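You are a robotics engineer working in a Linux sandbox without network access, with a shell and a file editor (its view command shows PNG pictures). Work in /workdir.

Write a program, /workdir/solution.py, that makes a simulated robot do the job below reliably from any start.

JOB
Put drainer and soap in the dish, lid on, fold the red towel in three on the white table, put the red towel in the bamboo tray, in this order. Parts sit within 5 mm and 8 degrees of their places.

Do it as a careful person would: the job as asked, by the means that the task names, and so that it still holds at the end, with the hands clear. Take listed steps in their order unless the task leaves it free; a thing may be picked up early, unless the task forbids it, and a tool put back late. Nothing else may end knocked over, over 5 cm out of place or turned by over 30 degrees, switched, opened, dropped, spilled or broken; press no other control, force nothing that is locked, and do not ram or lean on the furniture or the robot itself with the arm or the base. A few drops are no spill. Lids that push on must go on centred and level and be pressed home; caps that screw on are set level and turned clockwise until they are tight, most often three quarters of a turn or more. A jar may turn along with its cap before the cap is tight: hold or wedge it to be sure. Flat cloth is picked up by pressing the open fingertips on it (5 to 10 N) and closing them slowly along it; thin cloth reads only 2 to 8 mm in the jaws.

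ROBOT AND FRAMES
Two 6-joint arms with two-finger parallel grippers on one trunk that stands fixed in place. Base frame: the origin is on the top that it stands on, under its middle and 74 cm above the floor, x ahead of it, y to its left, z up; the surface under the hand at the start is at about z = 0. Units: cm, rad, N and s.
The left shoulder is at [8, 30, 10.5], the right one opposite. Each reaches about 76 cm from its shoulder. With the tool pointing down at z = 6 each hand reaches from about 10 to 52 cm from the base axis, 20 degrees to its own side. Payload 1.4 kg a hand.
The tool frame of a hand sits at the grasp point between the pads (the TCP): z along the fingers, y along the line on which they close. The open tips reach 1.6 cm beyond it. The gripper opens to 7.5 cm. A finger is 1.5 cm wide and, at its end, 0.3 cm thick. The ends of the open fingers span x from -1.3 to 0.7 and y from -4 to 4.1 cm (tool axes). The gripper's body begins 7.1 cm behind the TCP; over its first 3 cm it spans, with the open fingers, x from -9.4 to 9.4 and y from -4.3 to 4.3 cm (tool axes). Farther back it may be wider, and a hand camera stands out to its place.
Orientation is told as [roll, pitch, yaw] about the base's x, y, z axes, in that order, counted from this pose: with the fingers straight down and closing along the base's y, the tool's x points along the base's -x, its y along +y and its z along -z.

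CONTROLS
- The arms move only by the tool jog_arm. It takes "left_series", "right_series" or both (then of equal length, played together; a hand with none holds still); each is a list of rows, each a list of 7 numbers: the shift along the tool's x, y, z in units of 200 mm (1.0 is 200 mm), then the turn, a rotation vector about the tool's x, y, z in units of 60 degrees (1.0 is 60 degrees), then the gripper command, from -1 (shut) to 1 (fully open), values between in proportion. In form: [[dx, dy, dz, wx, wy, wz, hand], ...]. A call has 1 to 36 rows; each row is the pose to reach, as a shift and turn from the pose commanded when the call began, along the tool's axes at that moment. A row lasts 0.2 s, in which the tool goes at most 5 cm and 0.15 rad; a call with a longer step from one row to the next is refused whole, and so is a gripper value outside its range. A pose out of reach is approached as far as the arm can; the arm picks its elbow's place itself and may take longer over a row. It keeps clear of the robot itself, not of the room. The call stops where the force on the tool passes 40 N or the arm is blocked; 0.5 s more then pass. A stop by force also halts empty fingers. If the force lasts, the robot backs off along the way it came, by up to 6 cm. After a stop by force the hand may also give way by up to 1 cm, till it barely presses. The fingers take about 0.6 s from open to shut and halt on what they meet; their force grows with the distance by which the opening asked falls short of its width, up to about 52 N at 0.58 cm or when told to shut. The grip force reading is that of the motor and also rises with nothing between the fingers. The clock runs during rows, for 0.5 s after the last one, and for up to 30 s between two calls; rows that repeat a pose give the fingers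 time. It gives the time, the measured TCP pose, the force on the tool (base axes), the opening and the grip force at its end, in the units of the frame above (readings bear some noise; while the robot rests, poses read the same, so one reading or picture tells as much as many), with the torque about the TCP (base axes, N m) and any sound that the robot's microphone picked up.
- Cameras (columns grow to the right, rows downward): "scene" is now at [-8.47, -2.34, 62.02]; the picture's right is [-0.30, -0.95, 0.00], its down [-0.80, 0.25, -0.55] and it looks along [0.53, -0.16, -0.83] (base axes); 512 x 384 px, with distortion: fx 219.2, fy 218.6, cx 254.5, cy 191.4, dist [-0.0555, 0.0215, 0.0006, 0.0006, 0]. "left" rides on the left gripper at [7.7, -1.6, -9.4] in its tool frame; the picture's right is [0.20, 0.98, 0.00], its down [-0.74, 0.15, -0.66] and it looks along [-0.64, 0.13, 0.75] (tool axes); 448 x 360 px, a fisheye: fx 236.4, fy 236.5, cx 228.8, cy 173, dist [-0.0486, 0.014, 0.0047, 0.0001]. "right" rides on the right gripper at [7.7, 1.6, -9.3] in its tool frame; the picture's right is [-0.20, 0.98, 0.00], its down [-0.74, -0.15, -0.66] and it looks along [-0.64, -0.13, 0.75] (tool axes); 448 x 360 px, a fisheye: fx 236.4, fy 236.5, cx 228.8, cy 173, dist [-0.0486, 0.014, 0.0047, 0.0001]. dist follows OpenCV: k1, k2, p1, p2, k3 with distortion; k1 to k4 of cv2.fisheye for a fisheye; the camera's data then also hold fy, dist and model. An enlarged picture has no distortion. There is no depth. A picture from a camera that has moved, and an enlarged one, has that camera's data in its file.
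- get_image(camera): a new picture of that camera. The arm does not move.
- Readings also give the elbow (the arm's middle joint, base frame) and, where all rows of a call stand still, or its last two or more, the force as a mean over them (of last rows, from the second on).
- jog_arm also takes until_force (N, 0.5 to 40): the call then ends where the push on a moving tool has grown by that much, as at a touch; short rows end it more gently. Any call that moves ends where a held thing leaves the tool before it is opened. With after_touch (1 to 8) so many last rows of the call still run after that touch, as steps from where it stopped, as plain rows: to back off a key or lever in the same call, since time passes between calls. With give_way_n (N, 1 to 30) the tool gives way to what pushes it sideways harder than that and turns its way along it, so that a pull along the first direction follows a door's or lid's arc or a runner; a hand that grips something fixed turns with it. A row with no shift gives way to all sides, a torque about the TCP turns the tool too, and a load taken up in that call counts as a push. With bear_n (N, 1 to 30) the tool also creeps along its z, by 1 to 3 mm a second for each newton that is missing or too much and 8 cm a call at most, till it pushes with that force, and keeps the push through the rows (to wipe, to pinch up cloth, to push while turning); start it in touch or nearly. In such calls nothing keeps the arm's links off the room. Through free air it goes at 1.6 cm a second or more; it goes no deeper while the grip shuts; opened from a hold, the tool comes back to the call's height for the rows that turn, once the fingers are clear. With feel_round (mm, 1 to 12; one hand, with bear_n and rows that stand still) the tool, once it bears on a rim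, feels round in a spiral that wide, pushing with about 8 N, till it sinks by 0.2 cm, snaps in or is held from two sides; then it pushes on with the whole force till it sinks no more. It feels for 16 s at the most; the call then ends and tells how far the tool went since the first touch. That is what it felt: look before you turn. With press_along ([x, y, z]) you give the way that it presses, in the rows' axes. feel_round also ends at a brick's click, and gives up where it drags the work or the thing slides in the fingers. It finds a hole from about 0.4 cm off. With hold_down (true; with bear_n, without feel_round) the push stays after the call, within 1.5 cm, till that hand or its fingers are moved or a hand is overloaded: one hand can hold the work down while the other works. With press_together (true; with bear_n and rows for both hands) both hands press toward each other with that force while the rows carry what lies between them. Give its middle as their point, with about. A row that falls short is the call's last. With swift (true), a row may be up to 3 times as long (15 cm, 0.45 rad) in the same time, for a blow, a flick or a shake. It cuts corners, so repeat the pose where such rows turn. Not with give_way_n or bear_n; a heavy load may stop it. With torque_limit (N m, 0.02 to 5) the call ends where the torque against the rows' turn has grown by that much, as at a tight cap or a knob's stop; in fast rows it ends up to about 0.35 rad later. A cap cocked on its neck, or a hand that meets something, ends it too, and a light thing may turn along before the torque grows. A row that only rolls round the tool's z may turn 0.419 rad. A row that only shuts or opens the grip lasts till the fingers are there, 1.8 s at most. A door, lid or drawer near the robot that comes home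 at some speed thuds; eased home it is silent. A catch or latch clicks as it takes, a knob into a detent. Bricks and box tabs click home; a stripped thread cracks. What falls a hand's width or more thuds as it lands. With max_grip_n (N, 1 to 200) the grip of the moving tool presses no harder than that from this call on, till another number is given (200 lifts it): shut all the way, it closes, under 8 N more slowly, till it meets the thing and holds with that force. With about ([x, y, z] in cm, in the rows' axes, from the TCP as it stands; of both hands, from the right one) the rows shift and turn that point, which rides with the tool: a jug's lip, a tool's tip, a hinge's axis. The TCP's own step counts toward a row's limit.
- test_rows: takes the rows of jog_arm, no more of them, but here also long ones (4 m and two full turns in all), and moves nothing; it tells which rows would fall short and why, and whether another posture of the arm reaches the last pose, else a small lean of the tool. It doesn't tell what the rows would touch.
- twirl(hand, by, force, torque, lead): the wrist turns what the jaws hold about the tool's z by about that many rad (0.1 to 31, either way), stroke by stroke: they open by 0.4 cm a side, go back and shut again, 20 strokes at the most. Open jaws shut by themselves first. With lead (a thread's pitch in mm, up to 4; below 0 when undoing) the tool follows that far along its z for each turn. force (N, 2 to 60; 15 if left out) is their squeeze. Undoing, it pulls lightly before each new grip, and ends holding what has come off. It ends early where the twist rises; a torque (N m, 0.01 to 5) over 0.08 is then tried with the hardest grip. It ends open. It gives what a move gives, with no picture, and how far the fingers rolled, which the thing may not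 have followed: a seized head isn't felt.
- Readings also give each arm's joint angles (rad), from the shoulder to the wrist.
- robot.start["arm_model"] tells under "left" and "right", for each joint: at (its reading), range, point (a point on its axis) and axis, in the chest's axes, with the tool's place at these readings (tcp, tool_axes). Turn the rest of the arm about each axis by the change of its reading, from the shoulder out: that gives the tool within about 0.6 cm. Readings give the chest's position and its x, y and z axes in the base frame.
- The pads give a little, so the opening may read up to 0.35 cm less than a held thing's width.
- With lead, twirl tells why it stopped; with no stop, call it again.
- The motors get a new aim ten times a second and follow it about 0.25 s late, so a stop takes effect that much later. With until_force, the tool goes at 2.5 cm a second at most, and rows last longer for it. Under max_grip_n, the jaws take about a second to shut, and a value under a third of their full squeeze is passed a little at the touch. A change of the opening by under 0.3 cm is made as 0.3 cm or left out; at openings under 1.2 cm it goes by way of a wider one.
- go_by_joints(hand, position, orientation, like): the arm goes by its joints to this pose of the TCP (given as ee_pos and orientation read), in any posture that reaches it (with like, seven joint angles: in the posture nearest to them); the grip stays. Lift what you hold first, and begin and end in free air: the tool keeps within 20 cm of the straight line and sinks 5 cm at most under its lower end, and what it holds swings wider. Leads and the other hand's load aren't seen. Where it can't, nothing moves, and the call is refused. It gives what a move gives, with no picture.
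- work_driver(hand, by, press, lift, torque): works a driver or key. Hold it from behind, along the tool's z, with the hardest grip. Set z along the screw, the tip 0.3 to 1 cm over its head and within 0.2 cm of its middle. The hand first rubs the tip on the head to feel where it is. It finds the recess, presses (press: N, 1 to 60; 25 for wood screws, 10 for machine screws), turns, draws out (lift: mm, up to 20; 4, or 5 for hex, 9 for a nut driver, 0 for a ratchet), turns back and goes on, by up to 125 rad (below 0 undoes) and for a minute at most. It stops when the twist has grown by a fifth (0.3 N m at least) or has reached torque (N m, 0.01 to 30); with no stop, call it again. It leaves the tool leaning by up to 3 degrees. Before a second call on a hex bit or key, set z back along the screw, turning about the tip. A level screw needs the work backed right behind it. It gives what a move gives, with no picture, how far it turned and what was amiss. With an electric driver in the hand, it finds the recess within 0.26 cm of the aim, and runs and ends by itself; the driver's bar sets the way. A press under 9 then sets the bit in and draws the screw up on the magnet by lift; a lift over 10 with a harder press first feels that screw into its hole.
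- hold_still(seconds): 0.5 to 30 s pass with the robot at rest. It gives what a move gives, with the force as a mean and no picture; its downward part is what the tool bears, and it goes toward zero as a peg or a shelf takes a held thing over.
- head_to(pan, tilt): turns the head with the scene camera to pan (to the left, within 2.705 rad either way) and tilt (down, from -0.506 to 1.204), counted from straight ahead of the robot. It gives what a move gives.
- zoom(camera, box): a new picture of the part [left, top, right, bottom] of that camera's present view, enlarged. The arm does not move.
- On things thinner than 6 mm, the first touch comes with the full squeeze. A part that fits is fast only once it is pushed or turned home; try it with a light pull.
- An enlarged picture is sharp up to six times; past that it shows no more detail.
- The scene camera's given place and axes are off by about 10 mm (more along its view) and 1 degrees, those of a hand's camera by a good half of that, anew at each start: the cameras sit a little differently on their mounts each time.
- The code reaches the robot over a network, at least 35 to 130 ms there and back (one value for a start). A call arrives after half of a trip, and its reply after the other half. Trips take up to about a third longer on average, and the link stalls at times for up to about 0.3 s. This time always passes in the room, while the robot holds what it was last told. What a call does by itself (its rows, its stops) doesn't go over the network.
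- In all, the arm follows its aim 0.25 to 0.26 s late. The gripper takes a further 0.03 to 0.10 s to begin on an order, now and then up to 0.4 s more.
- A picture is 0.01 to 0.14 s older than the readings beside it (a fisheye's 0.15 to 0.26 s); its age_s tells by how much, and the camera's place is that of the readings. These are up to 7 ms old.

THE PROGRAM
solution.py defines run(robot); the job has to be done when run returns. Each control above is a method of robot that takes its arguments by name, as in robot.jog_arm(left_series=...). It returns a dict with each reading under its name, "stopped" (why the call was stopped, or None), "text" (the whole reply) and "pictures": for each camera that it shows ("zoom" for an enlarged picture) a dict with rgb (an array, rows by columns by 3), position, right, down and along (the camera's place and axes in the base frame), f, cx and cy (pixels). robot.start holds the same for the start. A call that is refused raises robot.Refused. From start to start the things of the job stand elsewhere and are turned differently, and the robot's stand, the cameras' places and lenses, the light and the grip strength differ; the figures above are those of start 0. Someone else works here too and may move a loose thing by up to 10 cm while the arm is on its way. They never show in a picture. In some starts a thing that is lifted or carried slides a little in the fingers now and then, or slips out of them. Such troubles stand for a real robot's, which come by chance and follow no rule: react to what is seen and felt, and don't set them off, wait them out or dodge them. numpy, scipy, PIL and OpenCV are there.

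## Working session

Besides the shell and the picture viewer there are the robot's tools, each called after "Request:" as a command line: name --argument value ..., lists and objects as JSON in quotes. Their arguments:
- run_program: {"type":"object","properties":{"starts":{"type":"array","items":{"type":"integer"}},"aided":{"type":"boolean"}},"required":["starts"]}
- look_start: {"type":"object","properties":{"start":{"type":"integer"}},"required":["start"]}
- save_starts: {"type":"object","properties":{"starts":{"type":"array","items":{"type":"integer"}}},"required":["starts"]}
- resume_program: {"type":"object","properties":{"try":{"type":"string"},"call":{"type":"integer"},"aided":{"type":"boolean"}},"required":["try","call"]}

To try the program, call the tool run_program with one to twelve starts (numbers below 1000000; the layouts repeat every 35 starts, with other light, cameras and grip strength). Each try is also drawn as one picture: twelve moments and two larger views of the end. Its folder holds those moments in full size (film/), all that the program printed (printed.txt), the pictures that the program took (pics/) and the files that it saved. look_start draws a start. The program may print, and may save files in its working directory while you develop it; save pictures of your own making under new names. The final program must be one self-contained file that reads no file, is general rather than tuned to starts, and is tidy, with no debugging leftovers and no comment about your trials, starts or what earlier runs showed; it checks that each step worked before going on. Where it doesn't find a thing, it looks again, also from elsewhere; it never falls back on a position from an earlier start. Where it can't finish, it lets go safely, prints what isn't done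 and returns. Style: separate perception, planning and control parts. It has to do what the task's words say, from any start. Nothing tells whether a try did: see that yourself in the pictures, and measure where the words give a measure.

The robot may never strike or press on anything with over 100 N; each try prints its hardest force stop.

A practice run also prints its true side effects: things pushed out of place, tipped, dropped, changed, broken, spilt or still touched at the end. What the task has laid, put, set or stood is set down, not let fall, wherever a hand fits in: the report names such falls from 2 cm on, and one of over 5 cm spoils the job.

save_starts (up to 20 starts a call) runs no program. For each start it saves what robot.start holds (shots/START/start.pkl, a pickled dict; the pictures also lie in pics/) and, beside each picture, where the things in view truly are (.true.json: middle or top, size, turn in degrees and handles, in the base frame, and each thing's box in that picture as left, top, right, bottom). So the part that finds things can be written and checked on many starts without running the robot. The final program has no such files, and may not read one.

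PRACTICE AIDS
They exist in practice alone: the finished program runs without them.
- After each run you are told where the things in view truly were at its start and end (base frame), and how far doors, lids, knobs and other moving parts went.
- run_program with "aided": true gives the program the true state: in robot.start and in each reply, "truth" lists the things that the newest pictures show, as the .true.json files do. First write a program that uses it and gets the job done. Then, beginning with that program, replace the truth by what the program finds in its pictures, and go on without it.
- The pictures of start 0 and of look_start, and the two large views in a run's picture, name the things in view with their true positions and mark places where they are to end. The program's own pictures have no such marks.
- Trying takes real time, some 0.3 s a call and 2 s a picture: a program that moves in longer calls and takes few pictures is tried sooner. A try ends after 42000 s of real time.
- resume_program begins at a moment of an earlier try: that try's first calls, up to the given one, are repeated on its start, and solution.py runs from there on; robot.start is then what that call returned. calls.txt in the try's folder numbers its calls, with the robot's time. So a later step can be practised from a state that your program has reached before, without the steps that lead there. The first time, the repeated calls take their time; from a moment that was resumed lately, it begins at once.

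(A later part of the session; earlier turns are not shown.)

```bash
cd /workdir/dev; cat src/54_plan_towel.py src/62_job_towel.py
```

```text
# ======================================================================================================================
# Planning: handling the towel
# ======================================================================================================================
# A site is a place on the table with a heading: (x, y, yaw). The hands work abreast along that heading. A stroke is a
# list of legs, each played without a stop, and a leg is a list of marks (ahead, height) for the fingertips.

@dataclass(frozen=True)
class Nip:
    """A way of pinching cloth: the opening, how far the outer finger lands within the edge, and its lean downward."""
    opening: float
    inset: float
    lean: float

    @property
    def depth(self):
        return self.inset + self.opening / 2


AT_CORNER, AT_EDGE, AT_STACK = Nip(4.5, 1.6, 0.0), Nip(4.8, -1.0, 0.09), Nip(7.0, -1.5, 0.22)
SIDE_INSET = 1.6
SPREAD_HALF, FOLD_HALF = 11.5, WIDTH / 2 - SIDE_INSET - 0.2
LIFTED, CLOTH_HOVER = 4.0, 6.5

SPREAD = [[(7, 48)], [(2, 42), (-9, 36), (-26, 22.5), (-23, 4.5)]]
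TOUCH_DOWN = [[(-2, 47)], [(1.5, 42.5), (9.5, 38), (15, 35.5)]]
ZIGZAG = [[(15, 29.2)], [(11, 27.5), (-3, 13.6)], [(2.4, 12.8), (6.5, 11.1), (9.7, 8.1), (11.8, 2.6)]]
LAY_IN = [[(-11.5, 32)], [(-11.5, 26.5), (-5.5, 21.5), (9, 7), (10.7, 3.6)]]

TILTS = np.arange(-0.7, 0.71, 0.1)
SITES = np.array(list(itertools.product(range(10, 62, 2), range(-30, 42, 2), np.radians(range(-70, 71, 10)))))
SWINGS = np.array(list(itertools.product(np.arange(-2.04, 2.1, 0.12), np.arange(-0.9, 0.91, 0.15), np.arange(-0.8, 0.81, 0.2))))
SWUNG = turn_about(2, SWINGS[:, 2]) @ turn_about(0, SWINGS[:, 1]) @ turn_about(1, SWINGS[:, 0])
FEW_SWINGS = np.all(np.abs(wrap(SWINGS, np.array([0.36, 0.3, 0.4]))) < 0.01, 1) & (np.abs(SWINGS[:, 1:]).max(1) < 0.7)
# The cost of swinging the tool about the held edge, about the line of travel and about the vertical.
LOOSE, HANGING, LANDING = np.array([0.01, 0.1, 0.1]), np.array([0.01, 0.6, 0.3]), np.array([3.0, 5.0, 5.0])


@dataclass
class Pinch:
    """Where a hand takes the cloth, and the tool's orientation there."""
    corner: Corner
    spot: np.ndarray
    rot: np.ndarray
    nip: Nip
    cost: float


@dataclass
class Hold:
    """Cloth in one hand or both: each tool's orientation in a site's axes, and half the way from hand to hand."""
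    grips: dict
    half: float
    hanging: np.ndarray
    landing: np.ndarray


def hinge(value):
    return np.maximum(value, 0)


def at_site(sites, ahead, across):
    along = direction(sites[..., 2])
    return sites[..., :2] + np.asarray(ahead)[..., None] * along + np.asarray(across)[..., None] * normal(along)


def site_between(left, right):
    return np.append((left[:2] + right[:2]) / 2, heading(normal(right - left)))


def rigid_things(scene, without=()):
    return Obstacles(replace(scene, cloth=np.zeros((0, 3))), without)


def pinch_costs(hand, spots, outward, nip, obstacles):
    """For places and the headings of the outer finger: the tool's possible orientations, and how awkward each is."""
    flips, tilts = np.array(list(itertools.product((-np.pi / 2, np.pi / 2), TILTS))).T
    rots = (turn_about(2, outward) @ turn_about(1, nip.lean))[..., None, :, :] @ tool_axes(flips, tilts)
    tcps = tcp_for(at_height(spots, CLOTH)[..., None, :], rots)
    joints = inverse(hand, tcps, rots)
    allowed = obstacles.allow(hand, (tcps, rots), nip.opening, gap=0.3) & (joint_room(inverse(hand, tcps + 2.5 * UP, rots)) > 0.03)
    cost = 0.5 * np.abs(tilts) + 2 * tilts ** 2 + 3 * hinge(0.25 - joint_room(joints))
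    for farther in (1.0, 2.2):
        cost += 0.3 * (joint_room(inverse(hand, tcps + at_height(farther * direction(bearing(hand, tcps)), 2.0), rots)) < 0.02)
    return rots, np.where(allowed, cost, np.inf)


def strain(hand, sites, marks, half, grips, stiffness):
    """For each site, how far the tool has to swing from its grip to get to these marks."""
    rots = turn_about(2, sites[:, 2])[:, None] @ SWUNG[FEW_SWINGS] @ grips[..., None, :, :]
    total = 0.0
    for ahead, height in marks:
        tips = at_height(at_site(sites, ahead, SIDE[hand] * half), height)
        room = joint_room(inverse(hand, tcp_for(tips[:, None], rots), rots))
        total += (SWINGS[FEW_SWINGS] ** 2 @ stiffness + 2 * hinge(0.25 - room) + 20 * (room < 0.08)).min(1)
        total += sum(0.15 * hinge(19 - distance(tips, arm_base(either))) for either in HANDS)
    return total


def steer(hand, start, tips, yaws, grip, stiffness, obstacles, others):
    """Poses along a path of the fingertips that keep the arm in reach and clear, and that turn smoothly; or None."""
    layers, last, total = [], inverse(hand, *start)[None], np.zeros(1)
    last_turn = Rotation.from_matrix(start[1]).as_quat()[None]
    for tip, yaw, weights, other in zip(tips, yaws, stiffness, others):
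        options, cost = turn_about(2, yaw) @ SWUNG @ grip, SWINGS ** 2 @ weights
        joints = inverse(hand, tcp_for(tip, options), options)
        keep = np.flatnonzero(joint_room(joints) > 0.08)
        keep = keep[np.argsort(cost[keep])[:500]]
        centres, radii = spheres = arm_spheres(hand, joints[keep])
        gaps = [own_gap(spheres), sphere_gap(spheres, other), (centres[:, 9:-6, 2] - radii[9:-6]).min(-1),
                obstacles.gap(centres[:, 9:-6], radii[9:-6])]
        keep = keep[np.min(gaps, 0) > 1.0]
        if not len(keep):
            return None
        turn = Rotation.from_matrix(options[keep]).as_quat()
        through = total + (2 * np.arccos(np.clip(np.abs(turn @ last_turn.T), 0, 1))) ** 2
        through[np.abs(joints[keep, None] - last).max(-1) > 1.3] = np.inf
        total, last, last_turn = through.min(1) + cost[keep], joints[keep], turn
        layers.append((options[keep], through.argmin(1)))
    pick, chosen = total.argmin(), []
    for options, came_from in reversed(layers):
        chosen.append(options[pick])
        pick = came_from[pick]
    return [(tcp_for(tip, rot), rot) for tip, rot in zip(tips, reversed(chosen))] if np.isfinite(total.min()) else None


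def plan_stroke(hold, poses, yaw, site, stroke, obstacles):
    """For each leg of a stroke, the paths of the holding hands, which start at these poses and with this heading; or None."""
    tips = np.array([tip_of(poses[hand]) for hand in hold.grips])
    last = np.array([*tips.mean(0)[:2], yaw, distance(tips[0], tips[-1]) / 2, tips[:, 2].mean()])
    legs = []
    for marks in stroke:
        stations = [last] + [np.array([*at_site(site, ahead, 0), site[2], hold.half, height]) for ahead, height in marks]
        if stations[1][4] > last[4] + 20:
            stations.insert(1, last + (stations[1] - last) * ([0.3, 0.3, 0.4, 0.4, 0.42] if hold.half else [0, 0, 0, 0, 1]))
            stations[1][:2] -= (0 if hold.half else 10) * direction(yaw)
        steps = np.linalg.norm(np.diff(stations, axis=0) * [1, 1, 14, 1, 1], axis=1)
        legs.append(resample(stations, (steps / 4).astype(int) + 1))
        last = stations[-1]
    stations, paths = np.concatenate(legs), {}
    stiffness = [hold.hanging] * (len(stations) - 1) + [hold.landing]
    for hand, grip in hold.grips.items():
        other = other_hand(hand)
        others = [arm_spheres(other, inverse(other, *pose)) for pose in paths.get(other, [poses[other]] * len(stations))]
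        if other in hold.grips and other not in paths:
            others = [arm_spheres(other, PARKED * [1, 1, 0, 0, 1, 1])] * len(stations)
        tips = at_height(at_site(stations, 0, SIDE[hand] * stations[:, 3]), stations[:, 4])
        paths[hand] = steer(hand, poses[hand], tips, stations[:, 2], grip, stiffness, obstacles, others)
        if paths[hand] is None:
            return None
    ends = np.cumsum([0] + [len(leg) for leg in legs])
    return [{hand: path[first:last] for hand, path in paths.items()} for first, last in zip(ends, ends[1:])]


def floor_room(scene, sites, near, far, only=None):
    """For each site, how much free table there is round a towel that lies from `near` to `far`, or only round one thing."""
    ahead, across = np.array(list(itertools.product(np.linspace(near, far, 4), np.linspace(-WIDTH / 2, WIDTH / 2, 6)))).T
    points = at_site(sites[:, None], ahead, across)
    obstacles = rigid_things(scene, [shape for shape in scene.poses if only and shape is not only])
    room = obstacles.gap(at_height(points, -20.0), np.zeros(len(ahead)))
    return room if only else np.minimum(room, np.minimum(body_gap(points), table_margin(scene.table, points)).min(-1))


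def reach_guess(sites, marks):
    """A quick measure of how far sites are out of both arms' easy reach."""
    reaches = np.array([distance(at_site(sites, ahead, SIDE[hand] * FOLD_HALF), arm_base(hand)) for hand in HANDS for ahead in marks])
    return 0.1 * hinge(reaches - 48).max(0) + hinge(reaches - 60).max(0) + 0.3 * hinge(19 - reaches).max(0)


def upright_grip(hand):
    return tool_axes(-SIDE[hand] * np.pi / 2)


def spread_sites(scene):
    """Sites for spreading the towel with its far edge there, the best first."""
    cost = reach_guess(SITES, (0, -24)) + 0.3 * SITES[:, 2] ** 2 + (distance(SITES, (48, 0)) / 30) ** 2
    sites, cost = SITES[cost < 4], cost[cost < 4]
    room = floor_room(scene, sites, -12, 3)
    cost += 0.2 * hinge(3 - room) + 0.6 * hinge(1 - room) + 0.1 * hinge(-floor_room(scene, sites, -30, -12))
    cost += 0.3 * hinge(1.5 - floor_room(scene, sites, -32, -12, DISH)) + 0.15 * hinge(1 - floor_room(scene, sites, 3, 8, DISH))
    sites, cost = sites[np.argsort(cost)[:250]], np.sort(cost)[:250]
    for hand in HANDS:
        for ahead in (-3, 0, 3):
            spots = at_site(sites, ahead - AT_EDGE.depth, SIDE[hand] * FOLD_HALF)
            cost += np.minimum(pinch_costs(hand, spots, sites[:, 2], AT_EDGE, rigid_things(scene))[1].min(-1), 5) / 3
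        cost += strain(hand, sites, [SPREAD[0][0], *SPREAD[1][-2:]], SPREAD_HALF, tool_axes(0.0), LOOSE)
    note('spread site', sites[cost.argmin()], cost.min())
    return sites[np.argsort(cost)]


def fold_sites(scene, grips, near):
    """Sites for folding the towel with its lowest edge there, the best first."""
    cost = reach_guess(SITES, (13, -3)) + 0.3 * SITES[:, 2] ** 2 + (distance(SITES, near) / 30) ** 2
    cost += 5 * hinge(np.abs(wrap(SITES[:, 2] - heading(SITES[:, :2] + (8, 0)))) - 1.0)
    sites, cost = SITES[cost < 4], cost[cost < 4]
    room = floor_room(scene, sites, -2, 18)
    cost += 0.25 * hinge(3 - room) + hinge(1 - room) + 0.2 * hinge(-floor_room(scene, sites, -6, -2))
    sites, cost = sites[np.argsort(cost)[:250]], np.sort(cost)[:250]
    for hand, grip in grips.items():
        cost += strain(hand, sites, [TOUCH_DOWN[0][0], (17, 35), (-5, 13)], FOLD_HALF, grip, HANGING)
        cost += strain(hand, sites, [(10, 2.6), (14, 2.6)], FOLD_HALF, grip, LANDING) / 2
    carrier = min(HANDS, key=lambda hand: distance(arm_base(hand), scene.poses[TRAY][0]))
    ends = [pinch_costs(carrier, at_site(sites, 8, side * (WIDTH / 2 - AT_STACK.depth + 0.7)), sites[:, 2] + side * np.pi / 2,
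                        AT_STACK, rigid_things(scene))[1].min(-1) for side in (-1, 1)]
    cost += np.minimum(np.min(ends, 0), 6)
    note('fold site', sites[cost.argmin()], cost.min())
    return sites[np.argsort(cost)]


def hover_pose(hand, pinch, height):
    joints = reaching(hand, (tcp_for(at_height(pinch.spot, height), pinch.rot), pinch.rot), 0.5)
    if joints is None:
        raise Failed(f"the {hand} hand cannot reach the towel")
    return forward(hand, joints)


def ranked_pinches(hand, corner, spot, outward, nip, obstacles, extra=lambda rots: 0.0):
    rots, costs = pinch_costs(hand, spot, outward, nip, obstacles)
    rots, costs = rots.reshape(-1, 3, 3), (costs + extra(rots)).ravel()
    return [Pinch(corner, spot, rots[k], nip, costs[k]) for k in np.argsort(costs)[:12] if np.isfinite(costs[k])]


def corner_pinches(hand, corner, obstacles, turn=0.0):
    """Ways to take a corner anyhow, the best first, for a hand that will then turn by this angle."""
    def extra(rots):
        askew = np.abs(rots[..., :2, 1] @ normal(direction(corner.inward)))
        return 0.4 * askew ** 2 + 0.5 * hinge(np.abs(wrap(heading(rots[..., 1]) - np.pi / 2 + turn + SIDE[hand] * 0.5)) - 1.2)

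    spot = corner.tip + AT_CORNER.depth * direction(corner.inward)
    return ranked_pinches(hand, corner, spot, corner.inward + np.radians(np.arange(0, 180, 15)), AT_CORNER, obstacles, extra)


def edge_pinches(hand, corner, obstacles):
    """Ways to take the far edge of the flat towel next to this corner, the best first."""
    outward = corner.inward + SIDE[hand] * 0.75 * np.pi
    spot = at_site(np.append(corner.tip, outward), -AT_EDGE.depth, -SIDE[hand] * SIDE_INSET)
    return ranked_pinches(hand, corner, spot, outward, AT_EDGE, obstacles)


def best_pair(lefts, rights):
    """The best pinches of both hands with which the arms keep clear of each other, or None."""
    for pair in sorted(itertools.product(lefts, rights), key=lambda pair: pair[0].cost + pair[1].cost):
        spheres = [arm_spheres(hand, inverse(hand, *hover_pose(hand, pinch, 2.0)), OPEN) for hand, pinch in zip(HANDS, pair)]
        if sphere_gap(*spheres) > 2.0:
            return dict(zip(HANDS, pair))
    return None


@dataclass
class Move:
    """The towel is taken by these pinches, with the hands abreast of heading `yaw`, and laid down at a site."""
    pinches: dict
    yaw: float
    hold: Hold
    site: np.ndarray


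def first_workable(scene, pinches, yaw, hold, sites, stroke):
    poses = {hand: hover_pose(hand, pinches[hand], LIFTED) if hand in pinches else forward(hand, PARKED) for hand in HANDS}
    return next((Move(pinches, yaw, hold, site) for site in sites
                 if plan_stroke(hold, poses, yaw, site, stroke, rigid_things(scene))), None)


def grips_of(pinches, yaw):
    return {hand: turn_about(1, -pinch.nip.lean) @ turn_about(2, -yaw) @ pinch.rot for hand, pinch in pinches.items()}


def plan_spread(towel, scene):
    """Lifts the towel by the likeliest two corners and lays it down with its other end flat; or None."""
    sites, obstacles = spread_sites(scene)[[0, 3, 10, 30, 60]], rigid_things(scene)
    for ends in towel.likely_edges()[:1]:
        for left, right in sorted(itertools.permutations(ends), key=lambda pair: abs(site_between(pair[0].tip, pair[1].tip)[2] - 0.3)):
            yaw = site_between(left.tip, right.tip)[2]
            pinches = best_pair(*(corner_pinches(hand, corner, obstacles, sites[0, 2] - yaw) for hand, corner in zip(HANDS, (left, right))))
            move = pinches and first_workable(scene, pinches, yaw, Hold(grips_of(pinches, yaw), SPREAD_HALF, LOOSE, LOOSE), sites, SPREAD)
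            if move:
                return move
    return None


def plan_fold(towel, scene):
    """Lifts the towel by a short edge that lies open and lays it down in three layers; or None."""
    for right, left in towel.open_edges():
        edge = site_between(left.tip, right.tip)
        corners = {hand: replace(corner, inward=edge[2] - SIDE[hand] * 0.75 * np.pi) for hand, corner in zip(HANDS, (left, right))}
        pinches = abs(edge[2]) < 1.5 and best_pair(*(edge_pinches(hand, corners[hand], rigid_things(scene)) for hand in HANDS))
        if pinches:
            hold = Hold(grips_of(pinches, edge[2]), FOLD_HALF, HANGING, LANDING)
            sites = fold_sites(scene, hold.grips, at_site(edge, -22, 0))[[0, 3, 10, 30, 60]]
            return first_workable(scene, pinches, edge[2], hold, sites, TOUCH_DOWN + ZIGZAG)
    return None


def plan_stow(stack, scene):
    """Lifts the folded towel, which lies at this site, by one end and lays it along the tray; or None."""
    tray, options = scene.poses[TRAY], []
    for hand, yaw in itertools.product(HANDS, stack[2] + np.array([0, np.pi])):
        end = Corner(stack[:2] + stack[3] / 2 * direction(yaw), yaw + np.pi)
        sites = np.array([[*tray[0][:2], yaw + wrap(yaw_of(tray) - yaw, np.pi) + turn] for turn in (-np.pi, 0, np.pi)])
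        for pinch in ranked_pinches(hand, end, end.tip - AT_STACK.depth * direction(yaw), yaw, AT_STACK, rigid_things(scene)):
            grips = grips_of({hand: pinch}, yaw)
            costs = pinch.cost + strain(hand, sites, [LAY_IN[0][0], LAY_IN[1][1]], 0.0, grips[hand], 3 * HANGING)
            costs += strain(hand, sites, LAY_IN[1][-1:], 0.0, grips[hand], LANDING * [0.2, 1, 1]) + 0.05 * (sites[:, 2] - yaw) ** 2
            options += [(cost, {hand: pinch}, yaw, grips, site) for cost, site in zip(costs, sites) if cost < 4]
    for cost, pinches, yaw, grips, site in sorted(options, key=lambda option: option[0])[:8]:
        move = first_workable(scene, pinches, yaw, Hold(grips, 0.0, HANGING, LANDING * [0.2, 1, 1]), [site], LAY_IN)
        if move:
            note('stow', cost, yaw, site, [np.arcsin(grip[1, 2]) for grip in grips.values()])
            return move
    return None




# ======================================================================================================================
# The job: the towel
# ======================================================================================================================

class Folding:
    """Spreads the towel, folds it in three and lays it in the tray."""

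    PRESS = 10.0
    THINNEST = 0.15

    def __init__(self, workplace):
        self.place, self.arms, self.eyes, self.scene = workplace, workplace.arms, workplace.eyes, workplace.scene
        self.hold, self.yaw = None, 0.0

    def run(self):
        """Looks at the towel and does whatever it needs next, until it lies folded in the tray."""
        folded = False
        for _ in range(6):
            towel = self.look()
            if towel.outside(self.scene.poses[TRAY]) < 0.3:
                return
            try:
                if folded and towel.is_stack():
                    self.stow(towel)
                    continue
                move, folded = plan_fold(towel, self.scene), False
                if move:
                    self.fold(move)
                    folded = True
                else:
                    self.spread(towel)
            except Failed as reason:
                note('failed', reason)
                self.let_go()
        raise Failed("the towel does not lie folded in the tray")

    def look(self):
        self.place.survey((TRAY, DISH, LID))
        if len(self.scene.cloth) < 10:
            raise Failed("the towel is nowhere to be seen")
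        middle = (self.scene.cloth.min(0) + self.scene.cloth.max(0)) / 2
        view = self.eyes.enlarge("scene", self.eyes.look("scene"), middle + (self.scene.cloth - middle) * 1.35)
        towel = Towel(view, middle)
        keep_towel(view, towel)
        return towel

    def spread(self, towel):
        move = plan_spread(towel, self.scene)
        if move is None:
            raise Failed("the towel's corners are out of reach")
        self.take(move)
        self.stroke(move.site, SPREAD)
        self.release(0.0)

    def fold(self, move):
        """Lets the hanging towel's lower edge settle on the table, then lays the rest to and fro over it."""
        self.take(move)
        for _ in range(3):
            self.stroke(move.site, TOUCH_DOWN, ZIGZAG)
            marks = at_height(at_site(move.site, np.array([-12, -12, 12, 12]), np.array([-21, 21, -21, 21])), 0.0)
            edge = lower_edge(self.eyes.enlarge("scene", self.eyes.look("scene"), marks), move.site)
            if edge is not None:
                self.stroke(edge, ZIGZAG)
                return self.release(0.5)
        raise Failed("the towel's lower edge does not lie straight")

    def stow(self, towel):
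        middle, yaw, length, _ = towel.box()
        move = plan_stow(np.array([*middle, yaw, length]), self.scene)
        if move is None:
            raise Failed("the tray is out of reach")
        self.take(move)
        self.stroke(move.site, LAY_IN)
        self.release(0.5, 6.0)

    def take(self, move):
        """Pinches the cloth up with each hand; a hand that comes up empty tries again."""
        pinches = dict(move.pinches)
        for hand, pinch in pinches.items():
            note('pinch', hand, pinch.spot, np.arccos(-pinch.rot[2, 2]), pinch.cost)
            self.place.travel(hand, inverse(hand, *hover_pose(hand, pinch, CLOTH_HOVER)), OPEN)
        self.hold, self.yaw = move.hold, move.yaw
        for _ in range(3):
            self.arms.settle({hand: (*hover_pose(hand, pinch, 3.0), pinch.nip.opening) for hand, pinch in pinches.items()})
            pinches = {hand: self.aimed(hand, pinch) for hand, pinch in pinches.items()}
            self.arms.follow({hand: self.way_down(hand, pinch) for hand, pinch in pinches.items()}, shift=1.2, max_grip_n=200)
            note('pressed', {hand: (tip_of(self.arms.pose(hand)) - at_height(pinch.spot, 0), self.arms.reading[hand + '_wrist_force']) for hand, pinch in pinches.items()})
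            keep_hands(self.eyes, pinches, 'pressed')
            self.arms.set_jaws(pinches, 0.0)
            self.arms.follow({hand: [hover_pose(hand, pinch, height) for height in (1.0, LIFTED)] for hand, pinch in pinches.items()}, shift=2.5)
            note('lifted', {hand: self.arms.width(hand) for hand in pinches})
            keep_hands(self.eyes, pinches, 'lifted')
            pinches = {hand: pinch for hand, pinch in pinches.items() if self.arms.width(hand) < self.THINNEST}
            if not pinches:
                return
        raise Failed("the fingers get no hold of the towel")

    def aimed(self, hand, pinch):
        """The pinch, moved to where the hand's own camera shows its place on the cloth."""
        view = self.eyes.look(hand)
        if pinch.nip is AT_STACK:
            tip, score = find_end(view, pinch.corner)
        else:
            tip, _, score = find_corner(view, pinch.corner.tip, pinch.corner.inward)
        note('aimed', hand, tip - pinch.corner.tip, score)
        if score < 0.45:
            raise Failed("the towel is not where it was seen")
        if score < 0.75:
            return pinch
        return replace(pinch, corner=replace(pinch.corner, tip=tip), spot=pinch.spot + tip - pinch.corner.tip)

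    def way_down(self, hand, pinch):
        above = self.arms.overshoot(hand, hover_pose(hand, pinch, 1.5))
        touching = forward(hand, reaching(hand, raised(above, CLOTH - 1.5), 0.5))
        return [above, above, touching, pressing(hand, touching, self.PRESS)]

    def stroke(self, site, legs, later=()):
        """Plays the legs of a stroke at a site, in postures from which the later ones can follow."""
        paths = plan_stroke(self.hold, self.arms.aim, self.yaw, site, [*legs, *later], rigid_things(self.scene))
        if paths is None:
            raise Failed("the arms cannot lay the towel there")
        self.yaw = site[2]
        for leg in paths[:len(legs)]:
            played = self.arms.follow(leg, shift=4.0, ease=True)
            keep_scene(self.eyes, site, 'leg')
            if not played or min(map(self.arms.width, leg)) < self.THINNEST:
                raise Failed("the towel has slipped or caught")

    def release(self, ahead, opening=5.0):
        """Opens the fingers while moving on by this share of the opening, so that none drags the cloth back, and lifts them."""
        hands, self.hold = list(self.hold.grips), None
        step = at_height(ahead * opening * direction(self.yaw), 0.0)
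        poses = {hand: [(self.arms.aim[hand][0] + step * share + height * UP, self.arms.aim[hand][1])
                        for share, height in ((0.1, 0), (0.45, 0), (0.8, 0), (1, 0), (1, 0), (1, 0), (1, 2.4), (1, 4.8), (1, 7))] for hand in hands}
        self.arms.follow({hand: [(*within_reach(hand, pose), opening) for pose in path] for hand, path in poses.items()})
        keep_hands(self.eyes, hands, 'released')

    def let_go(self):
        """After a mishap: lays down whatever the fingers still hold, as flat as it will go."""
        if self.hold is None:
            return
        if max(tip_of(self.arms.pose(hand))[2] for hand in self.hold.grips) > 8:
            self.hold = replace(self.hold, hanging=LOOSE, landing=LOOSE)
            for site in spread_sites(self.scene)[::25]:
                paths = plan_stroke(self.hold, self.arms.aim, self.yaw, site, SPREAD, rigid_things(self.scene))
                if paths and all(self.arms.follow(leg, shift=4.0, ease=True) for leg in paths):
                    break
        self.release(0.0)
```

```bash
cd /workdir/dev; cat spy.py mk.sh sub.py sum.sh row.py lib.py fake.py; echo ------; cat exp/p2.py exp/c4.py exp/e11.py; echo -----; cat t22.py t20.py
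```

```text
import os, pickle, time
class Spy:
    """dev only: logs every call."""
    def __init__(s, robot):
        s._r = robot; s.start = robot.start; s.Refused = robot.Refused; s.log = []; s.last = robot.start; s.t0 = time.time(); s.t = robot.start['time']
        s.out = open('out.txt', 'w'); s.truths = {t['name']: t for t in robot.start.get('truth', [])}
        global SPY; SPY = s
    def __getattr__(s, name):
        f = getattr(s._r, name)
        def g(**kw):
            r = f(**kw); s.last = r; s.t = r.get('time', s.t)
            for t in r.get('truth', []): s.truths[t['name']] = t
            s.log.append((len(s.log) + 1, name, kw, {**r, 'pictures': {c: {**p, 'rgb': cv2.imencode('.jpg', p['rgb'], [cv2.IMWRITE_JPEG_QUALITY, 93, cv2.IMWRITE_JPEG_SAMPLING_FACTOR, cv2.IMWRITE_JPEG_SAMPLING_FACTOR_444])[1]} for c, p in r.get('pictures', {}).items()}}))
            odd = [l for l in r['text'].split('\n') if 'out of reach' in l]
            if r.get('stopped') or odd: note('!', name, (r.get('stopped') or '')[:110], odd or '')
            return r
        return g
    def save(s): pickle.dump((s.start, s.log), open('log.pkl', 'wb'))
    def truth(s, key): return next((t for n, t in s.truths.items() if key in n), None)
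SPY = None
def _fmt(a):
    if isinstance(a, np.ndarray): return str(np.round(a, 2).tolist()).replace(' ', '')
    if isinstance(a, (float, np.floating)): return '%.2f' % a
    if isinstance(a, dict): return '{' + ','.join(f'{k}:{_fmt(v)}' for k, v in a.items()) + '}'
    if isinstance(a, (list, tuple)): return '[' + ','.join(_fmt(v) for v in a) + ']'
    return str(a)
def note(*a):
    if SPY is None: print(*map(_fmt, a)); return
    print(len(SPY.log), '%.0fs/%.0f' % (SPY.t, time.time() - SPY.t0), *map(_fmt, a), file=SPY.out, flush=True)
def start_number(): return int(os.getcwd().split('start')[-1].split('_')[0])
def guarded(f):
    def run(robot):
        import traceback
        robot = Spy(robot)
        try: f(robot)
        except Exception as e: note('CRASH' if not isinstance(e, Failed) else 'FAILED', traceback.format_exc()[-700:])
        finally: robot.save()
    return run
def keep_fit(view, shape, pose, hidden):
    im = np.ascontiguousarray((np.clip(view.rgb, 0, 1) * 255).astype(np.uint8)[..., ::-1]); hid = view.hidden | hidden
    im[hid] = im[hid] * 0.7 + np.array([60, 0, 0]); im = cv2.resize(im, None, fx=1.5, fy=1.5, interpolation=cv2.INTER_CUBIC)
    for p in view.project(placed(outline(view, shape, pose), pose)) * 1.5 + 0.25:
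        if np.all(np.abs(p) < 3000): cv2.circle(im, tuple((p * 16).astype(int).tolist()), 16, (0, 0, 255), -1, cv2.LINE_AA, 4)
    cv2.imwrite(f'{len(SPY.log):03d}_{shape.name}.jpg', im, [cv2.IMWRITE_JPEG_QUALITY, 80])
def true_thing(shape):
    key = {'soap': 'soap bar'}.get(shape.name, shape.name)
    return next((t for n, t in SPY.truths.items() if key in n and 'inside' not in n and 'goal' not in n), None)
def truth_error(shape):
    t, d = true_thing(shape), true_thing(DISH)
    if t is None or d is None: return None
    e = (np.array(t['centre']) - d['centre']) @ turn_about(2, np.radians(d['yaw']))
    return [*e[:2], t['centre'][2] - shape.height / 2, wrap(t['yaw'] - d['yaw'], 180), t['tilt']]
def _u8(view): return np.ascontiguousarray((np.clip(view.rgb, 0, 1) * 255).astype(np.uint8)[..., ::-1])
def _save(tag, im): cv2.imwrite(f'{len(SPY.log):03d}_{tag}.jpg', im, [cv2.IMWRITE_JPEG_QUALITY, 85])
def towel_truth(tag):
    t = SPY.truth('towel')
    if t: note('T', tag, np.round(t['own_corners'], 1), t['lies_open'], t['top_z'])
def keep_towel(view, towel):
    im = _u8(view)
    for c in towel.corners:
        p = view.project(at_height(c.tip - 1.5 * direction(c.inward), 0.3)).astype(int); cv2.putText(im, '%d' % (c.quality * 100), (int(p[0]) - 8, int(p[1]) + 4), 0, 0.5, (255, 0, 0), 1)
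    for e in towel.likely_edges()[:1]: cv2.polylines(im, [view.project(at_height([c.tip for c in e], 0.3)).astype(np.int32)], False, (0, 255, 255), 1, cv2.LINE_AA)
    _save('towel', im); note('towel', towel.box(), towel.area, len(towel.open_edges()), towel.is_stack()); towel_truth('look')
def keep_hands(eyes, hands, tag):
    for h in hands: _save(f'{tag}_{h}', _u8(eyes.look(h)))
def keep_scene(eyes, site, tag):
    if not hasattr(keep_scene, 'whole'): keep_scene.whole = eyes.look('scene')
    P = [at_height(at_site(site, a, b), 0) for a in (-15, 15) for b in (-18, 18)] + [eyes.arms.pose(h)[0] for h in HANDS if eyes.arms.opening[h] < 1]
    _save(tag, _u8(eyes.enlarge('scene', keep_scene.whole, np.array(P)))); towel_truth(tag)
#!/bin/bash
cd /workdir; cat dev/src/*.py dev/spy.py $(for x in "$@"; do echo dev/exp/$x.py; done) > solution.py && python3 -m py_compile solution.py
def sub(p,*pairs):
    p='/workdir/dev/'+p; s=open(p).read()
    for a,b in pairs:
        assert a in s,(p,a); s=s.replace(a,b)
    open(p,'w').write(s)
#!/bin/bash
# sum.sh RUN PATTERN [N]
for d in $(ls -d /workdir/runs/$1_start* | sort -t t -k 3 -n); do echo "== ${d##*start} $(tail -1 $d/out.txt | cut -d' ' -f1,2)"; grep -E "$2" $d/out.txt | cut -c1-${W:-170} | head -${3:-12}; done
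"""row.py RUN WIDTH LASTN pattern [starts..]: one row per start with the last N pictures that match"""
import sys,glob,re,cv2,numpy as np
sys.path.insert(0,'/workdir/dev'); from tile import tile
run,w,sel,pat=sys.argv[1:5]; w=int(w); starts=sys.argv[5:] or sorted((d.split('start')[-1] for d in glob.glob(f'/workdir/runs/{run}_start*')),key=lambda s:int(s.split('_')[0]))
rows=[]
for s in starts:
    fs=[f for f in sorted(glob.glob(f'/workdir/runs/{run}_start{s}/*.jpg')) if re.search(pat,f.split('/')[-1])]
    fs=eval(f'fs[{sel}]'); row=[]
    for f in fs:
        i=cv2.imread(f); i=cv2.resize(i,(w,int(w*0.77)),interpolation=cv2.INTER_AREA); t=s+' '+f.split('/')[-1][:-4]
        cv2.putText(i,t,(3,12),0,0.42,(0,0,0),3); cv2.putText(i,t,(3,12),0,0.42,(0,255,255),1); row.append(i)
    rows.append(row)
n=max(map(len,rows)); blank=np.zeros((int(w*0.77),w,3),np.uint8)
import os; cols=int(os.environ.get('C',n))
cv2.imwrite('/workdir/dev/t.png',tile([i for r in rows for i in r+[blank]*((n-len(r)) if len(rows)>1 else 0)],cols))
import glob,pickle,json,sys,os
sys.path.insert(0,'/workdir/dev')
for _f in sorted(glob.glob('/workdir/dev/'+os.environ.get('SRC','src')+'/*.py')): exec(compile(open(_f).read(),_f,'exec'))
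from tile import tile
np.set_printoptions(precision=2,suppress=True,linewidth=170)
def note(*a): pass
def shot(n):
    s=pickle.load(open(f'/workdir/shots/{n}/start.pkl','rb')); s['truth']=json.load(open(f'/workdir/shots/{n}/pics/000_scene.true.json'))['things']; return s
def rpose(r,h): return np.array(r[h+'_ee_pos']),Rotation.from_euler('xyz',r[h+'_orientation']).as_matrix()@DOWN
def bgr(v): return np.ascontiguousarray(v.rgb[...,::-1])
def dots(im,P,c=(0,255,255),r=1):
    for p in np.reshape(P,(-1,2)):
        if np.all(np.abs(p)<5000): cv2.circle(im,tuple((p*16).astype(int).tolist()),int(r*16),c,-1,cv2.LINE_AA,4)
def poly(im,P,c=(0,255,255),closed=True): cv2.polylines(im,[(np.clip(P,-3000,3000)*16).astype(np.int32)],closed,c,1,cv2.LINE_AA,4)
def label(im,t): cv2.putText(im,str(t),(3,14),0,0.5,(0,0,0),3); cv2.putText(im,str(t),(3,14),0,0.5,(0,255,255),1); return im
def show(ims,cols,w=None): cv2.imwrite('/workdir/dev/t.png',tile(ims,cols,w))
def runlog(d):
    st,log=pickle.load(open(f'/workdir/runs/{d}/log.pkl','rb'))
    for e in log:
        for p in e[-1].get('pictures',{}).values():
            if p['rgb'].ndim<3: p['rgb']=cv2.imdecode(p['rgb'],1)
    return st,log
def u8(v): return np.ascontiguousarray((np.clip(v.rgb,0,1)*255).astype(np.uint8)[...,::-1])
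def find(T,key): return next((t for t in T if key in t['name'] and 'inside' not in t['name']),None)
def keep_fit(*a): pass
def truth_error(s): return None
"""kinematic stand-in for the robot, to catch slips in the code before a real try"""
import pickle,sys,os,numpy as np,copy,time
src=open('/workdir/solution.py').read(); G={'__name__':'sol'}; exec(compile(src,'solution.py','exec'),G); globals().update({k:v for k,v in G.items() if not k.startswith('__')})
import json
class Fake:
    class Refused(Exception): pass
    def __init__(s,n):
        s.start=pickle.load(open(f'/workdir/shots/{n}/start.pkl','rb')); s.start['truth']=json.load(open(f'/workdir/shots/{n}/pics/000_scene.true.json'))['things']; s.r=dict(s.start); s.r['stopped']=None; s.r['text']=''
    def pose(s,h): return np.array(s.r[h+'_ee_pos']),Rotation.from_euler('xyz',s.r[h+'_orientation']).as_matrix()@DOWN
    def jog_arm(s,**kw):
        s.r=dict(s.r); n=0; Q={}
        for h in HANDS:
            rows=kw.get(h+'_series')
            if not rows: continue
            p0,R0=s.pose(h); assert len(rows)<=36; n=len(rows); Q[h]=[]; last=np.zeros(7)
            for k,row in enumerate(np.array(rows)):
                assert np.linalg.norm(row[:3]-last[:3])*20<5.001; last=row
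                p=p0+R0@row[:3]*20; R=R0@rotation_matrix(row[3:6]*np.pi/3); q=inverse(h,p,R); Q[h].append(q)
                if joint_room(q)<-0.03: print('SHORT',h,k,p.round(1),q.round(2))
            if 'bear_n' in kw: p=at_height(p,0.7)
            s.r[h+'_ee_pos']=p.tolist(); s.r[h+'_orientation']=Rotation.from_matrix(R@DOWN).as_euler('xyz').tolist(); s.r[h+'_joint angles']=np.insert(inverse(h,p,R),2,0).tolist(); s.r[h+'_width']=max((row[6]+1)*3.75,0.4)
        S=[arm_spheres(h,np.array(Q.get(h,[np.delete(s.r[h+'_joint angles'],2)]*n))) for h in HANDS]; g=[sphere_gap(*S).min(),own_gap(S[0]).min(),own_gap(S[1]).min()]
        if min(g)<1: print('GAP',np.round(g,1),'at',s.r['time'])
        s.r['time']+=0.2*n+0.5; return s.r
    def head_to(s,**kw): return s.r
    def get_image(s,camera):
        p=dict(s.start['pictures'][camera])
        if camera!='scene':
            p0=np.array(s.start[camera+'_ee_pos']); R0=Rotation.from_euler('xyz',s.start[camera+'_orientation']).as_matrix()@DOWN; p1,R1=s.pose(camera); M=R1@R0.T
            p['position']=p1+M@(np.array(p['position'])-p0)
            for k in ('right','down','along'): p[k]=M@np.array(p[k])
        return dict(pictures={camera:p},text='',stopped=None)
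    def zoom(s,camera,box): return dict(pictures={'zoom':s.start['pictures'][camera]},text='',stopped=None)
if __name__=='__main__':
    n=int(sys.argv[1]); d=f'/tmp/fake_start{n}'; os.makedirs(d,exist_ok=True); os.chdir(d); f=Fake(n%35)
    if len(sys.argv)>2: exec(sys.argv[2])
    G['run'](f); print(open('out.txt').read())
------
@guarded
def run(robot):
    place=Workplace(robot); place.begin(); place.survey((TRAY, DISH, LID, SOAP, DRAINER)); Assembly(place).run()
    note('PARTS', [truth_error(s) for s in Assembly.ORDER])
    Folding(place).run()
    note('DONE')
def to_stack(robot, parts=True):
    place = Workplace(robot); place.begin(); place.survey((TRAY, DISH, LID, SOAP, DRAINER))
    if parts:
        Assembly(place).run(); note('PARTS', [truth_error(s) for s in Assembly.ORDER])
    F = Folding(place); folded = False
    for _ in range(6):
        towel = F.look()
        if folded and towel.is_stack(): return F, towel
        try:
            move, folded = plan_fold(towel, F.scene), False
            if move: F.fold(move); folded = True
            else: F.spread(towel)
        except Failed as reason:
            note('failed', reason); F.let_go()
    raise Failed('no stack')
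def close_up(F, point, tag, size=7):
    if not hasattr(keep_scene, 'whole'): keep_scene.whole = F.eyes.look('scene')
    _save(tag, _u8(F.eyes.enlarge('scene', keep_scene.whole, point + at_height(square_grid((0, 0), size, size), 0))))
def true_corners(F):
    F.eyes.look('scene'); return np.array(SPY.truth('towel')['own_corners'])
VAR = dict(A=(0.22, 7.0, 2.2, None, 6, 0), B=(0.40, 6.0, 3.0, None, 3, 0), C=(0.70, 5.0, 3.5, None, 3, -1),
           D=(0.40, 6.0, 2.5, 0.15, 8, 0), E=(0.22, 7.0, 0, None, 2, 2.5), F=(0.30, 7.5, 3.0, None, 3, 1.5))
def scoop(F, hand, end, name):
    lean, w, slide, lean2, press, shift = VAR[name]; arms = F.arms; yaw = end.inward + np.pi; out = at_height(direction(yaw), 0.0)
    nip = Nip(w, -1.2, lean)
    ps = ranked_pinches(hand, end, end.tip - 1.5 * out[:2], yaw, nip, rigid_things(F.scene))
    if not ps: note('RES', name, hand, 'unreachable'); return end
    rot = ps[0].rot; s = np.sign(rot[:, 1] @ out)
    def pose(outer, rot=rot, w=w): return tcp_for(outer - s * w / 2 * rot[:, 1], rot), rot
    def outer_now(): p = arms.pose(hand); return tip_of(p) + s * arms.width(hand) / 2 * p[1][:, 1]
    F.place.travel(hand, reaching(hand, pose(at_height(end.tip, 6.0) + 1.2 * out), 0.5), OPEN)
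    arms.settle({hand: (*pose(at_height(end.tip, 2.3) + 1.2 * out), w)})
    tip, score = find_end(F.eyes.look(hand), end); note('aimed', hand, tip - end.tip, score); end = replace(end, tip=tip)
    land = at_height(tip, 0.0) + 1.2 * out
    above = arms.overshoot(hand, pose(land + 1.2 * UP)); touching = raised(above, -1.2)
    arms.follow({hand: [above, above, touching, pressing(hand, touching, 4.0)]}, shift=1.0, max_grip_n=200)
    got = outer_now(); note('touch', got - land, arms.reading[hand + '_wrist_force'], np.arcsin(-s * arms.pose(hand)[1][2, 1]))
    goal = at_height(land - slide * out, got[2])
    if slide:
        arms.settle({hand: pose(goal)}, shift=0.8)
        note('slid', outer_now() - goal, arms.reading[hand + '_wrist_force'], np.arcsin(-s * arms.pose(hand)[1][2, 1]))
    aim = arms.aim[hand] if slide else pose(goal)
    if lean2 is not None:
        rot2 = rotation_matrix((lean2 - lean) * at_height(normal(out), 0.0)) @ rot
        arms.settle({hand: pose(goal, rot2)}); aim = arms.aim[hand]
    aim = pressing(hand, aim, press); arms.go({hand: aim})
    close_up(F, land - 2 * out, f'{name}_a'); keep_hands(F.eyes, [hand], f'{name}_b')
    if shift:
        by = s * w / 2 * aim[1][:, 1] if shift < 0 else -shift * out
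        arms.follow({hand: [(aim[0] + by * k, aim[1], 0.0) for k in (0.45, 0.85, 1, 1, 1)]})
    else: arms.set_jaws([hand], 0.0)
    here = tip_of(arms.pose(hand)); note('shut', (here - at_height(tip, 0)) @ out, here[2], arms.width(hand)); here = at_height(here, 0.0)
    arms.follow({hand: [within_reach(hand, (tcp_for(here + z * UP - a * out, rot), rot)) for a, z in ((0, 1.5), (0.5, 5), (3, 13))]}, shift=3.0)
    c = true_corners(F); near = np.argsort(distance(c, tip))[:2]; near = sorted(near, key=lambda k: F.c0[k, 2])
    close_up(F, here + 6 * UP, f'{name}_c', 10); width = arms.width(hand)
    arms.follow({hand: [within_reach(hand, (tcp_for(at_height(tip, z) - a * out, rot), rot)) for a, z in ((3.5, 6), (2.5, 2.5 + 2.5 * np.sin(lean)))]}, shift=3.0)
    F.hold, F.yaw = Hold({hand: None}, 0, None, None), yaw; F.release(0.5, 5.0)
    d = true_corners(F); far = [3 - k for k in near] if abs(near[0] - near[1]) == 2 else [k ^ 1 for k in near]
    note('RES', name, hand, 'w', width, 'z', c[near, 2], 'stagger', (F.c0[near[0]] - F.c0[near[1]]) @ out, '->', (d[near[0]] - d[near[1]]) @ out, 'len', distance(F.c0[near], F.c0[far]), '->', distance(d[near], d[far]))
    F.c0 = np.c_[d[:, :2], F.c0[:, 2]]
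    return end
@guarded
def run(robot):
    F, towel = to_stack(robot); middle, yaw, length, _ = towel.box(); F.c0 = true_corners(F)
    low = [0, 1] if F.c0[:2, 2].sum() < F.c0[2:, 2].sum() else [2, 3]; F.c0[:, 2] = 1; F.c0[low, 2] = 0
    yaw = wrap(yaw - np.pi / 2, np.pi) + np.pi / 2
    names = np.roll(list(VAR), start_number() // 35)
    for k, name in enumerate(names):
        hand = HANDS[k % 2]; y = yaw + np.pi * (k % 2); m = F.c0[:, :2].mean(0)
        reach = ((F.c0[:, :2] - middle) @ direction(y)).max()
        try: scoop(F, hand, Corner(middle + reach * direction(y), y + np.pi), str(name))
        except Failed as e: note('failed', name, e)
    F.look(); note('DONE')
-----
from maps import *
import lib,t13
notes=[]
t13.__dict__['note']=lambda *a: notes.append(a)
class FT:
    def __init__(s,site): s.e=[[Corner(at_site(site,0,sd*15.),0.) for sd in (-1,1)]]
    def open_edges(s): return s.e
def rect(site,a,b,h=15.): return px(at_site(site,np.array([a,a,b,b]),np.array([-h,h,h,-h])))
ims=[]
for n in map(int,sys.argv[1:]) if len(sys.argv)>1 else range(35):
    sc=true_scene(n)
    for sh in SEAT: sc.poses[sh]=sc.seat(sh)
    st=shot(n); t=find(st['truth'],'towel'); v=View.of(st['pictures']['scene']); v.rgb=balanced(v.rgb,white_point(v.rgb)); tw=Towel(v,t['centre'][:2])
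    C=np.array(t['own_corners']); pair=[min(tw.corners,key=lambda c:distance(c.tip,C[k])) for k in (2,3)]; off=C[3,:2]-pair[1].tip
    for c in pair: c.tip=c.tip+off
    tw.likely_edges=lambda:[pair]
    im=draw_map(sc,n); t0=time.time(); notes.clear(); line=f'{n}'
    tl=lambda m:[round(float(np.arccos(-p.rot[2,2])),1) for p in m.pinches.values()]
    m=plan_spread(tw,sc); site=m.site if m else notes[0][1]; line+=f' spread {site} c{notes[0][2]:.1f} '+(f'{tl(m)} y{m.yaw:.1f}' if m else 'NONE'); poly(im,rect(site,0,-30),(255,0,0))
    notes.clear(); m=plan_fold(FT(site),sc)
    if notes:
        site=m.site if m else notes[0][1]; line+=f' | fold {site} c{notes[0][2]:.1f} '+(f'{tl(m)}' if m else 'NONE'); poly(im,rect(site,0,16),(0,0,255))
        notes.clear(); m=plan_stow(np.array([*at_site(site,8,0),site[2]+np.pi/2,30]),sc)
        line+=' | stow '+(f'c{notes[0][1]:.1f} {wrap(m.yaw):.1f}>{m.site[2]-m.yaw+wrap(m.yaw):.1f} {notes[0][4][0]:.1f}' if m else 'NONE')
    else: line+=' | no edge pinch'
    print(line,f'{time.time()-t0:.0f}s',flush=True); ims.append(im)
show(ims[:16],4)
from lib import *
import time
def top(v,c,half=26,step=0.28):
    g=square_grid((0,0),half,step); g=np.stack([-g[...,1],-g[...,0]],-1)+c
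    return (np.clip(sample(v.rgb,v.project(at_height(g,0.3))),0,1)*255).astype(np.uint8)[...,::-1].copy(), lambda p:(c-np.asarray(p)[...,:2])[...,::-1]/step+(len(g)-1)/2
def draw(v,tw,n,C=None,half=26,step=0.28):
    im,px=top(v,tw.middle,half,step)
    for c in tw.corners:
        poly(im,px([c.tip,c.tip+3*direction(c.inward)]),(255,255,0)); cv2.putText(im,'%d'%(c.quality*100),tuple(px(c.tip-2.5*direction(c.inward)).astype(int)+(-8,4)),0,0.38,(255,0,0),1)
    E=tw.likely_edges()
    if E: poly(im,px([E[0][0].tip,E[0][1].tip]),(0,255,255))
    for e in tw.open_edges(): poly(im,px([e[0].tip,e[1].tip]),(0,255,0))
    if C is not None: dots(im,px(C),(255,255,255),1.5)
    return label(im,n)
if __name__=='__main__':
    ims=[]
    for n in range(35):
        st=shot(n); t=find(st['truth'],'towel'); v=View.of(st['pictures']['scene']); v.rgb=balanced(v.rgb,white_point(v.rgb))
        t0=time.time(); tw=Towel(v,t['centre'][:2]); ims.append(draw(v,tw,n))
    print(time.time()-t0); show(ims,7)
```

View /workdir/start0/pics/000_scene.png

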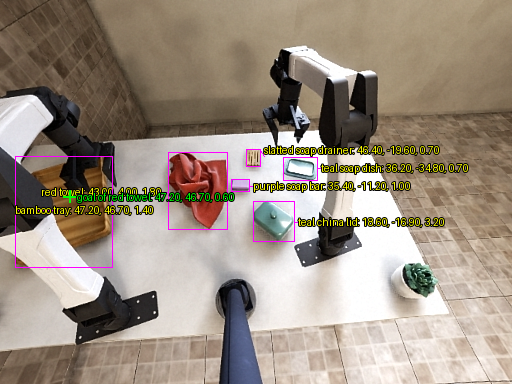

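```bash
cd /workdir; python3 dev/row.py 022 230 ':5' 'towel' 5 21 159 122 130 82 && dev/sum.sh 022 'failed|FAILED|CRASH|!' 8
```

```text
== 5 
115 101s/242 failed the lid cannot be lined up
195 202s/568 ! jog_arm stopped in row 4 (left hand): the held thing left the tool; the commanded pose is now the measured one 
200 206s/590 ! jog_arm  [left hand out of reach, approached as far as the arm can: row 10 (row 10: the arm would meet the other arm; short by 0.7 cm and 0.017 rad)]
219 229s/696 failed the towel's corners are out of reach
225 229s/701 failed the towel's corners are out of reach
231 229s/707 failed the towel's corners are out of reach
237 229s/713 failed the towel's corners are out of reach
237 229s/713 FAILED Traceback (most recent call last):
== 21 
105 99s/259 ! jog_arm stopped in row 6 (left hand): the held thing left the tool; the commanded pose is now the measured one 
147 166s/545 ! jog_arm stopped in row 5 (right hand): the held thing left the tool; the commanded pose is now the measured one 
155 178s/600 ! jog_arm stopped in row 5 (right hand): the held thing left the tool; the commanded pose is now the measured one 
159 181s/614 ! jog_arm  [right hand out of reach, approached as far as the arm can: row 9 (row 9: the arm would meet the other arm; short by 1.0 cm and 0.035 rad)]
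239 304s/1103 failed the towel's corners are out of reach
245 304s/1110 failed the towel's corners are out of reach
245 304s/1110 FAILED Traceback (most recent call last):
== 43 273 293s/978
== 58 
407 341s/765 FAILED Traceback (most recent call last):
== 82 261 286s/901
== 94 274 301s/952
== 122 298 329s/1085
== 130 297 302s/967
37 39s/96 failed the drainer is not where it should be
266 277s/877 ! jog_arm stopped in row 1 (left hand): the force on the tool passed its limit at 40 N (the readings are from after the  
== 159 
157 183s/510 ! jog_arm stopped in row 4 (left hand): the held thing left the tool; the commanded pose is now the measured one 
162 186s/526 ! jog_arm  [left hand out of reach, approached as far as the arm can: row 5 (row 5: the arm would meet the other arm; short by 0.6 cm and 0.0 rad)]
165 188s/535 ! jog_arm  [left hand out of reach, approached as far as the arm can: row 1 (row 1: the arm would meet the other arm; short by 1.5 cm and 0.052 rad)]
167 189s/544 ! jog_arm  [left hand out of reach, approached as far as the arm can: row 1 (row 1: the arm would meet the other arm; short by 1.2 cm and 0.07 rad)]
169 190s/549 ! jog_arm  [left hand out of reach, approached as far as the arm can: row 1 (row 1: the arm would meet the other arm; short by 0.6 cm and 0.035 rad)]
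172 192s/560 ! jog_arm  [left hand out of reach, approached as far as the arm can: row 1 (row 1: the arm would meet the other arm; short by 1.4 cm and 0.052 rad)]
173 192s/561 failed the fingers get no hold of the towel
174 195s/567 ! jog_arm  [right hand out of reach, approached as far as the arm can: row 9 (row 9: the arm would meet the other arm; short by 0.5 cm and 0.0 rad)]
== 167 332 363s/1180
== 195 
21 18s/40 ! jog_arm stopped in row 11 (right hand): the held thing left the tool; the commanded pose is now the measured one 
21 18s/40 failed carrying the drainer was cut short
33 27s/68 failed no hand can move the drainer
39 27s/101 failed no hand can move the drainer
45 27s/132 failed no hand can move the drainer
51 27s/165 failed no hand can move the drainer
57 27s/201 failed no hand can move the drainer
63 27s/239 failed no hand can move the drainer
== 204 334 350s/1128
132 136s/379 ! jog_arm stopped in row 3 (right hand): the force on the tool passed its limit at 40 N (the readings are from after the 
155 152s/455 failed the fingers get no hold of the towel
192 196s/588 failed the fingers get no hold of the towel
```

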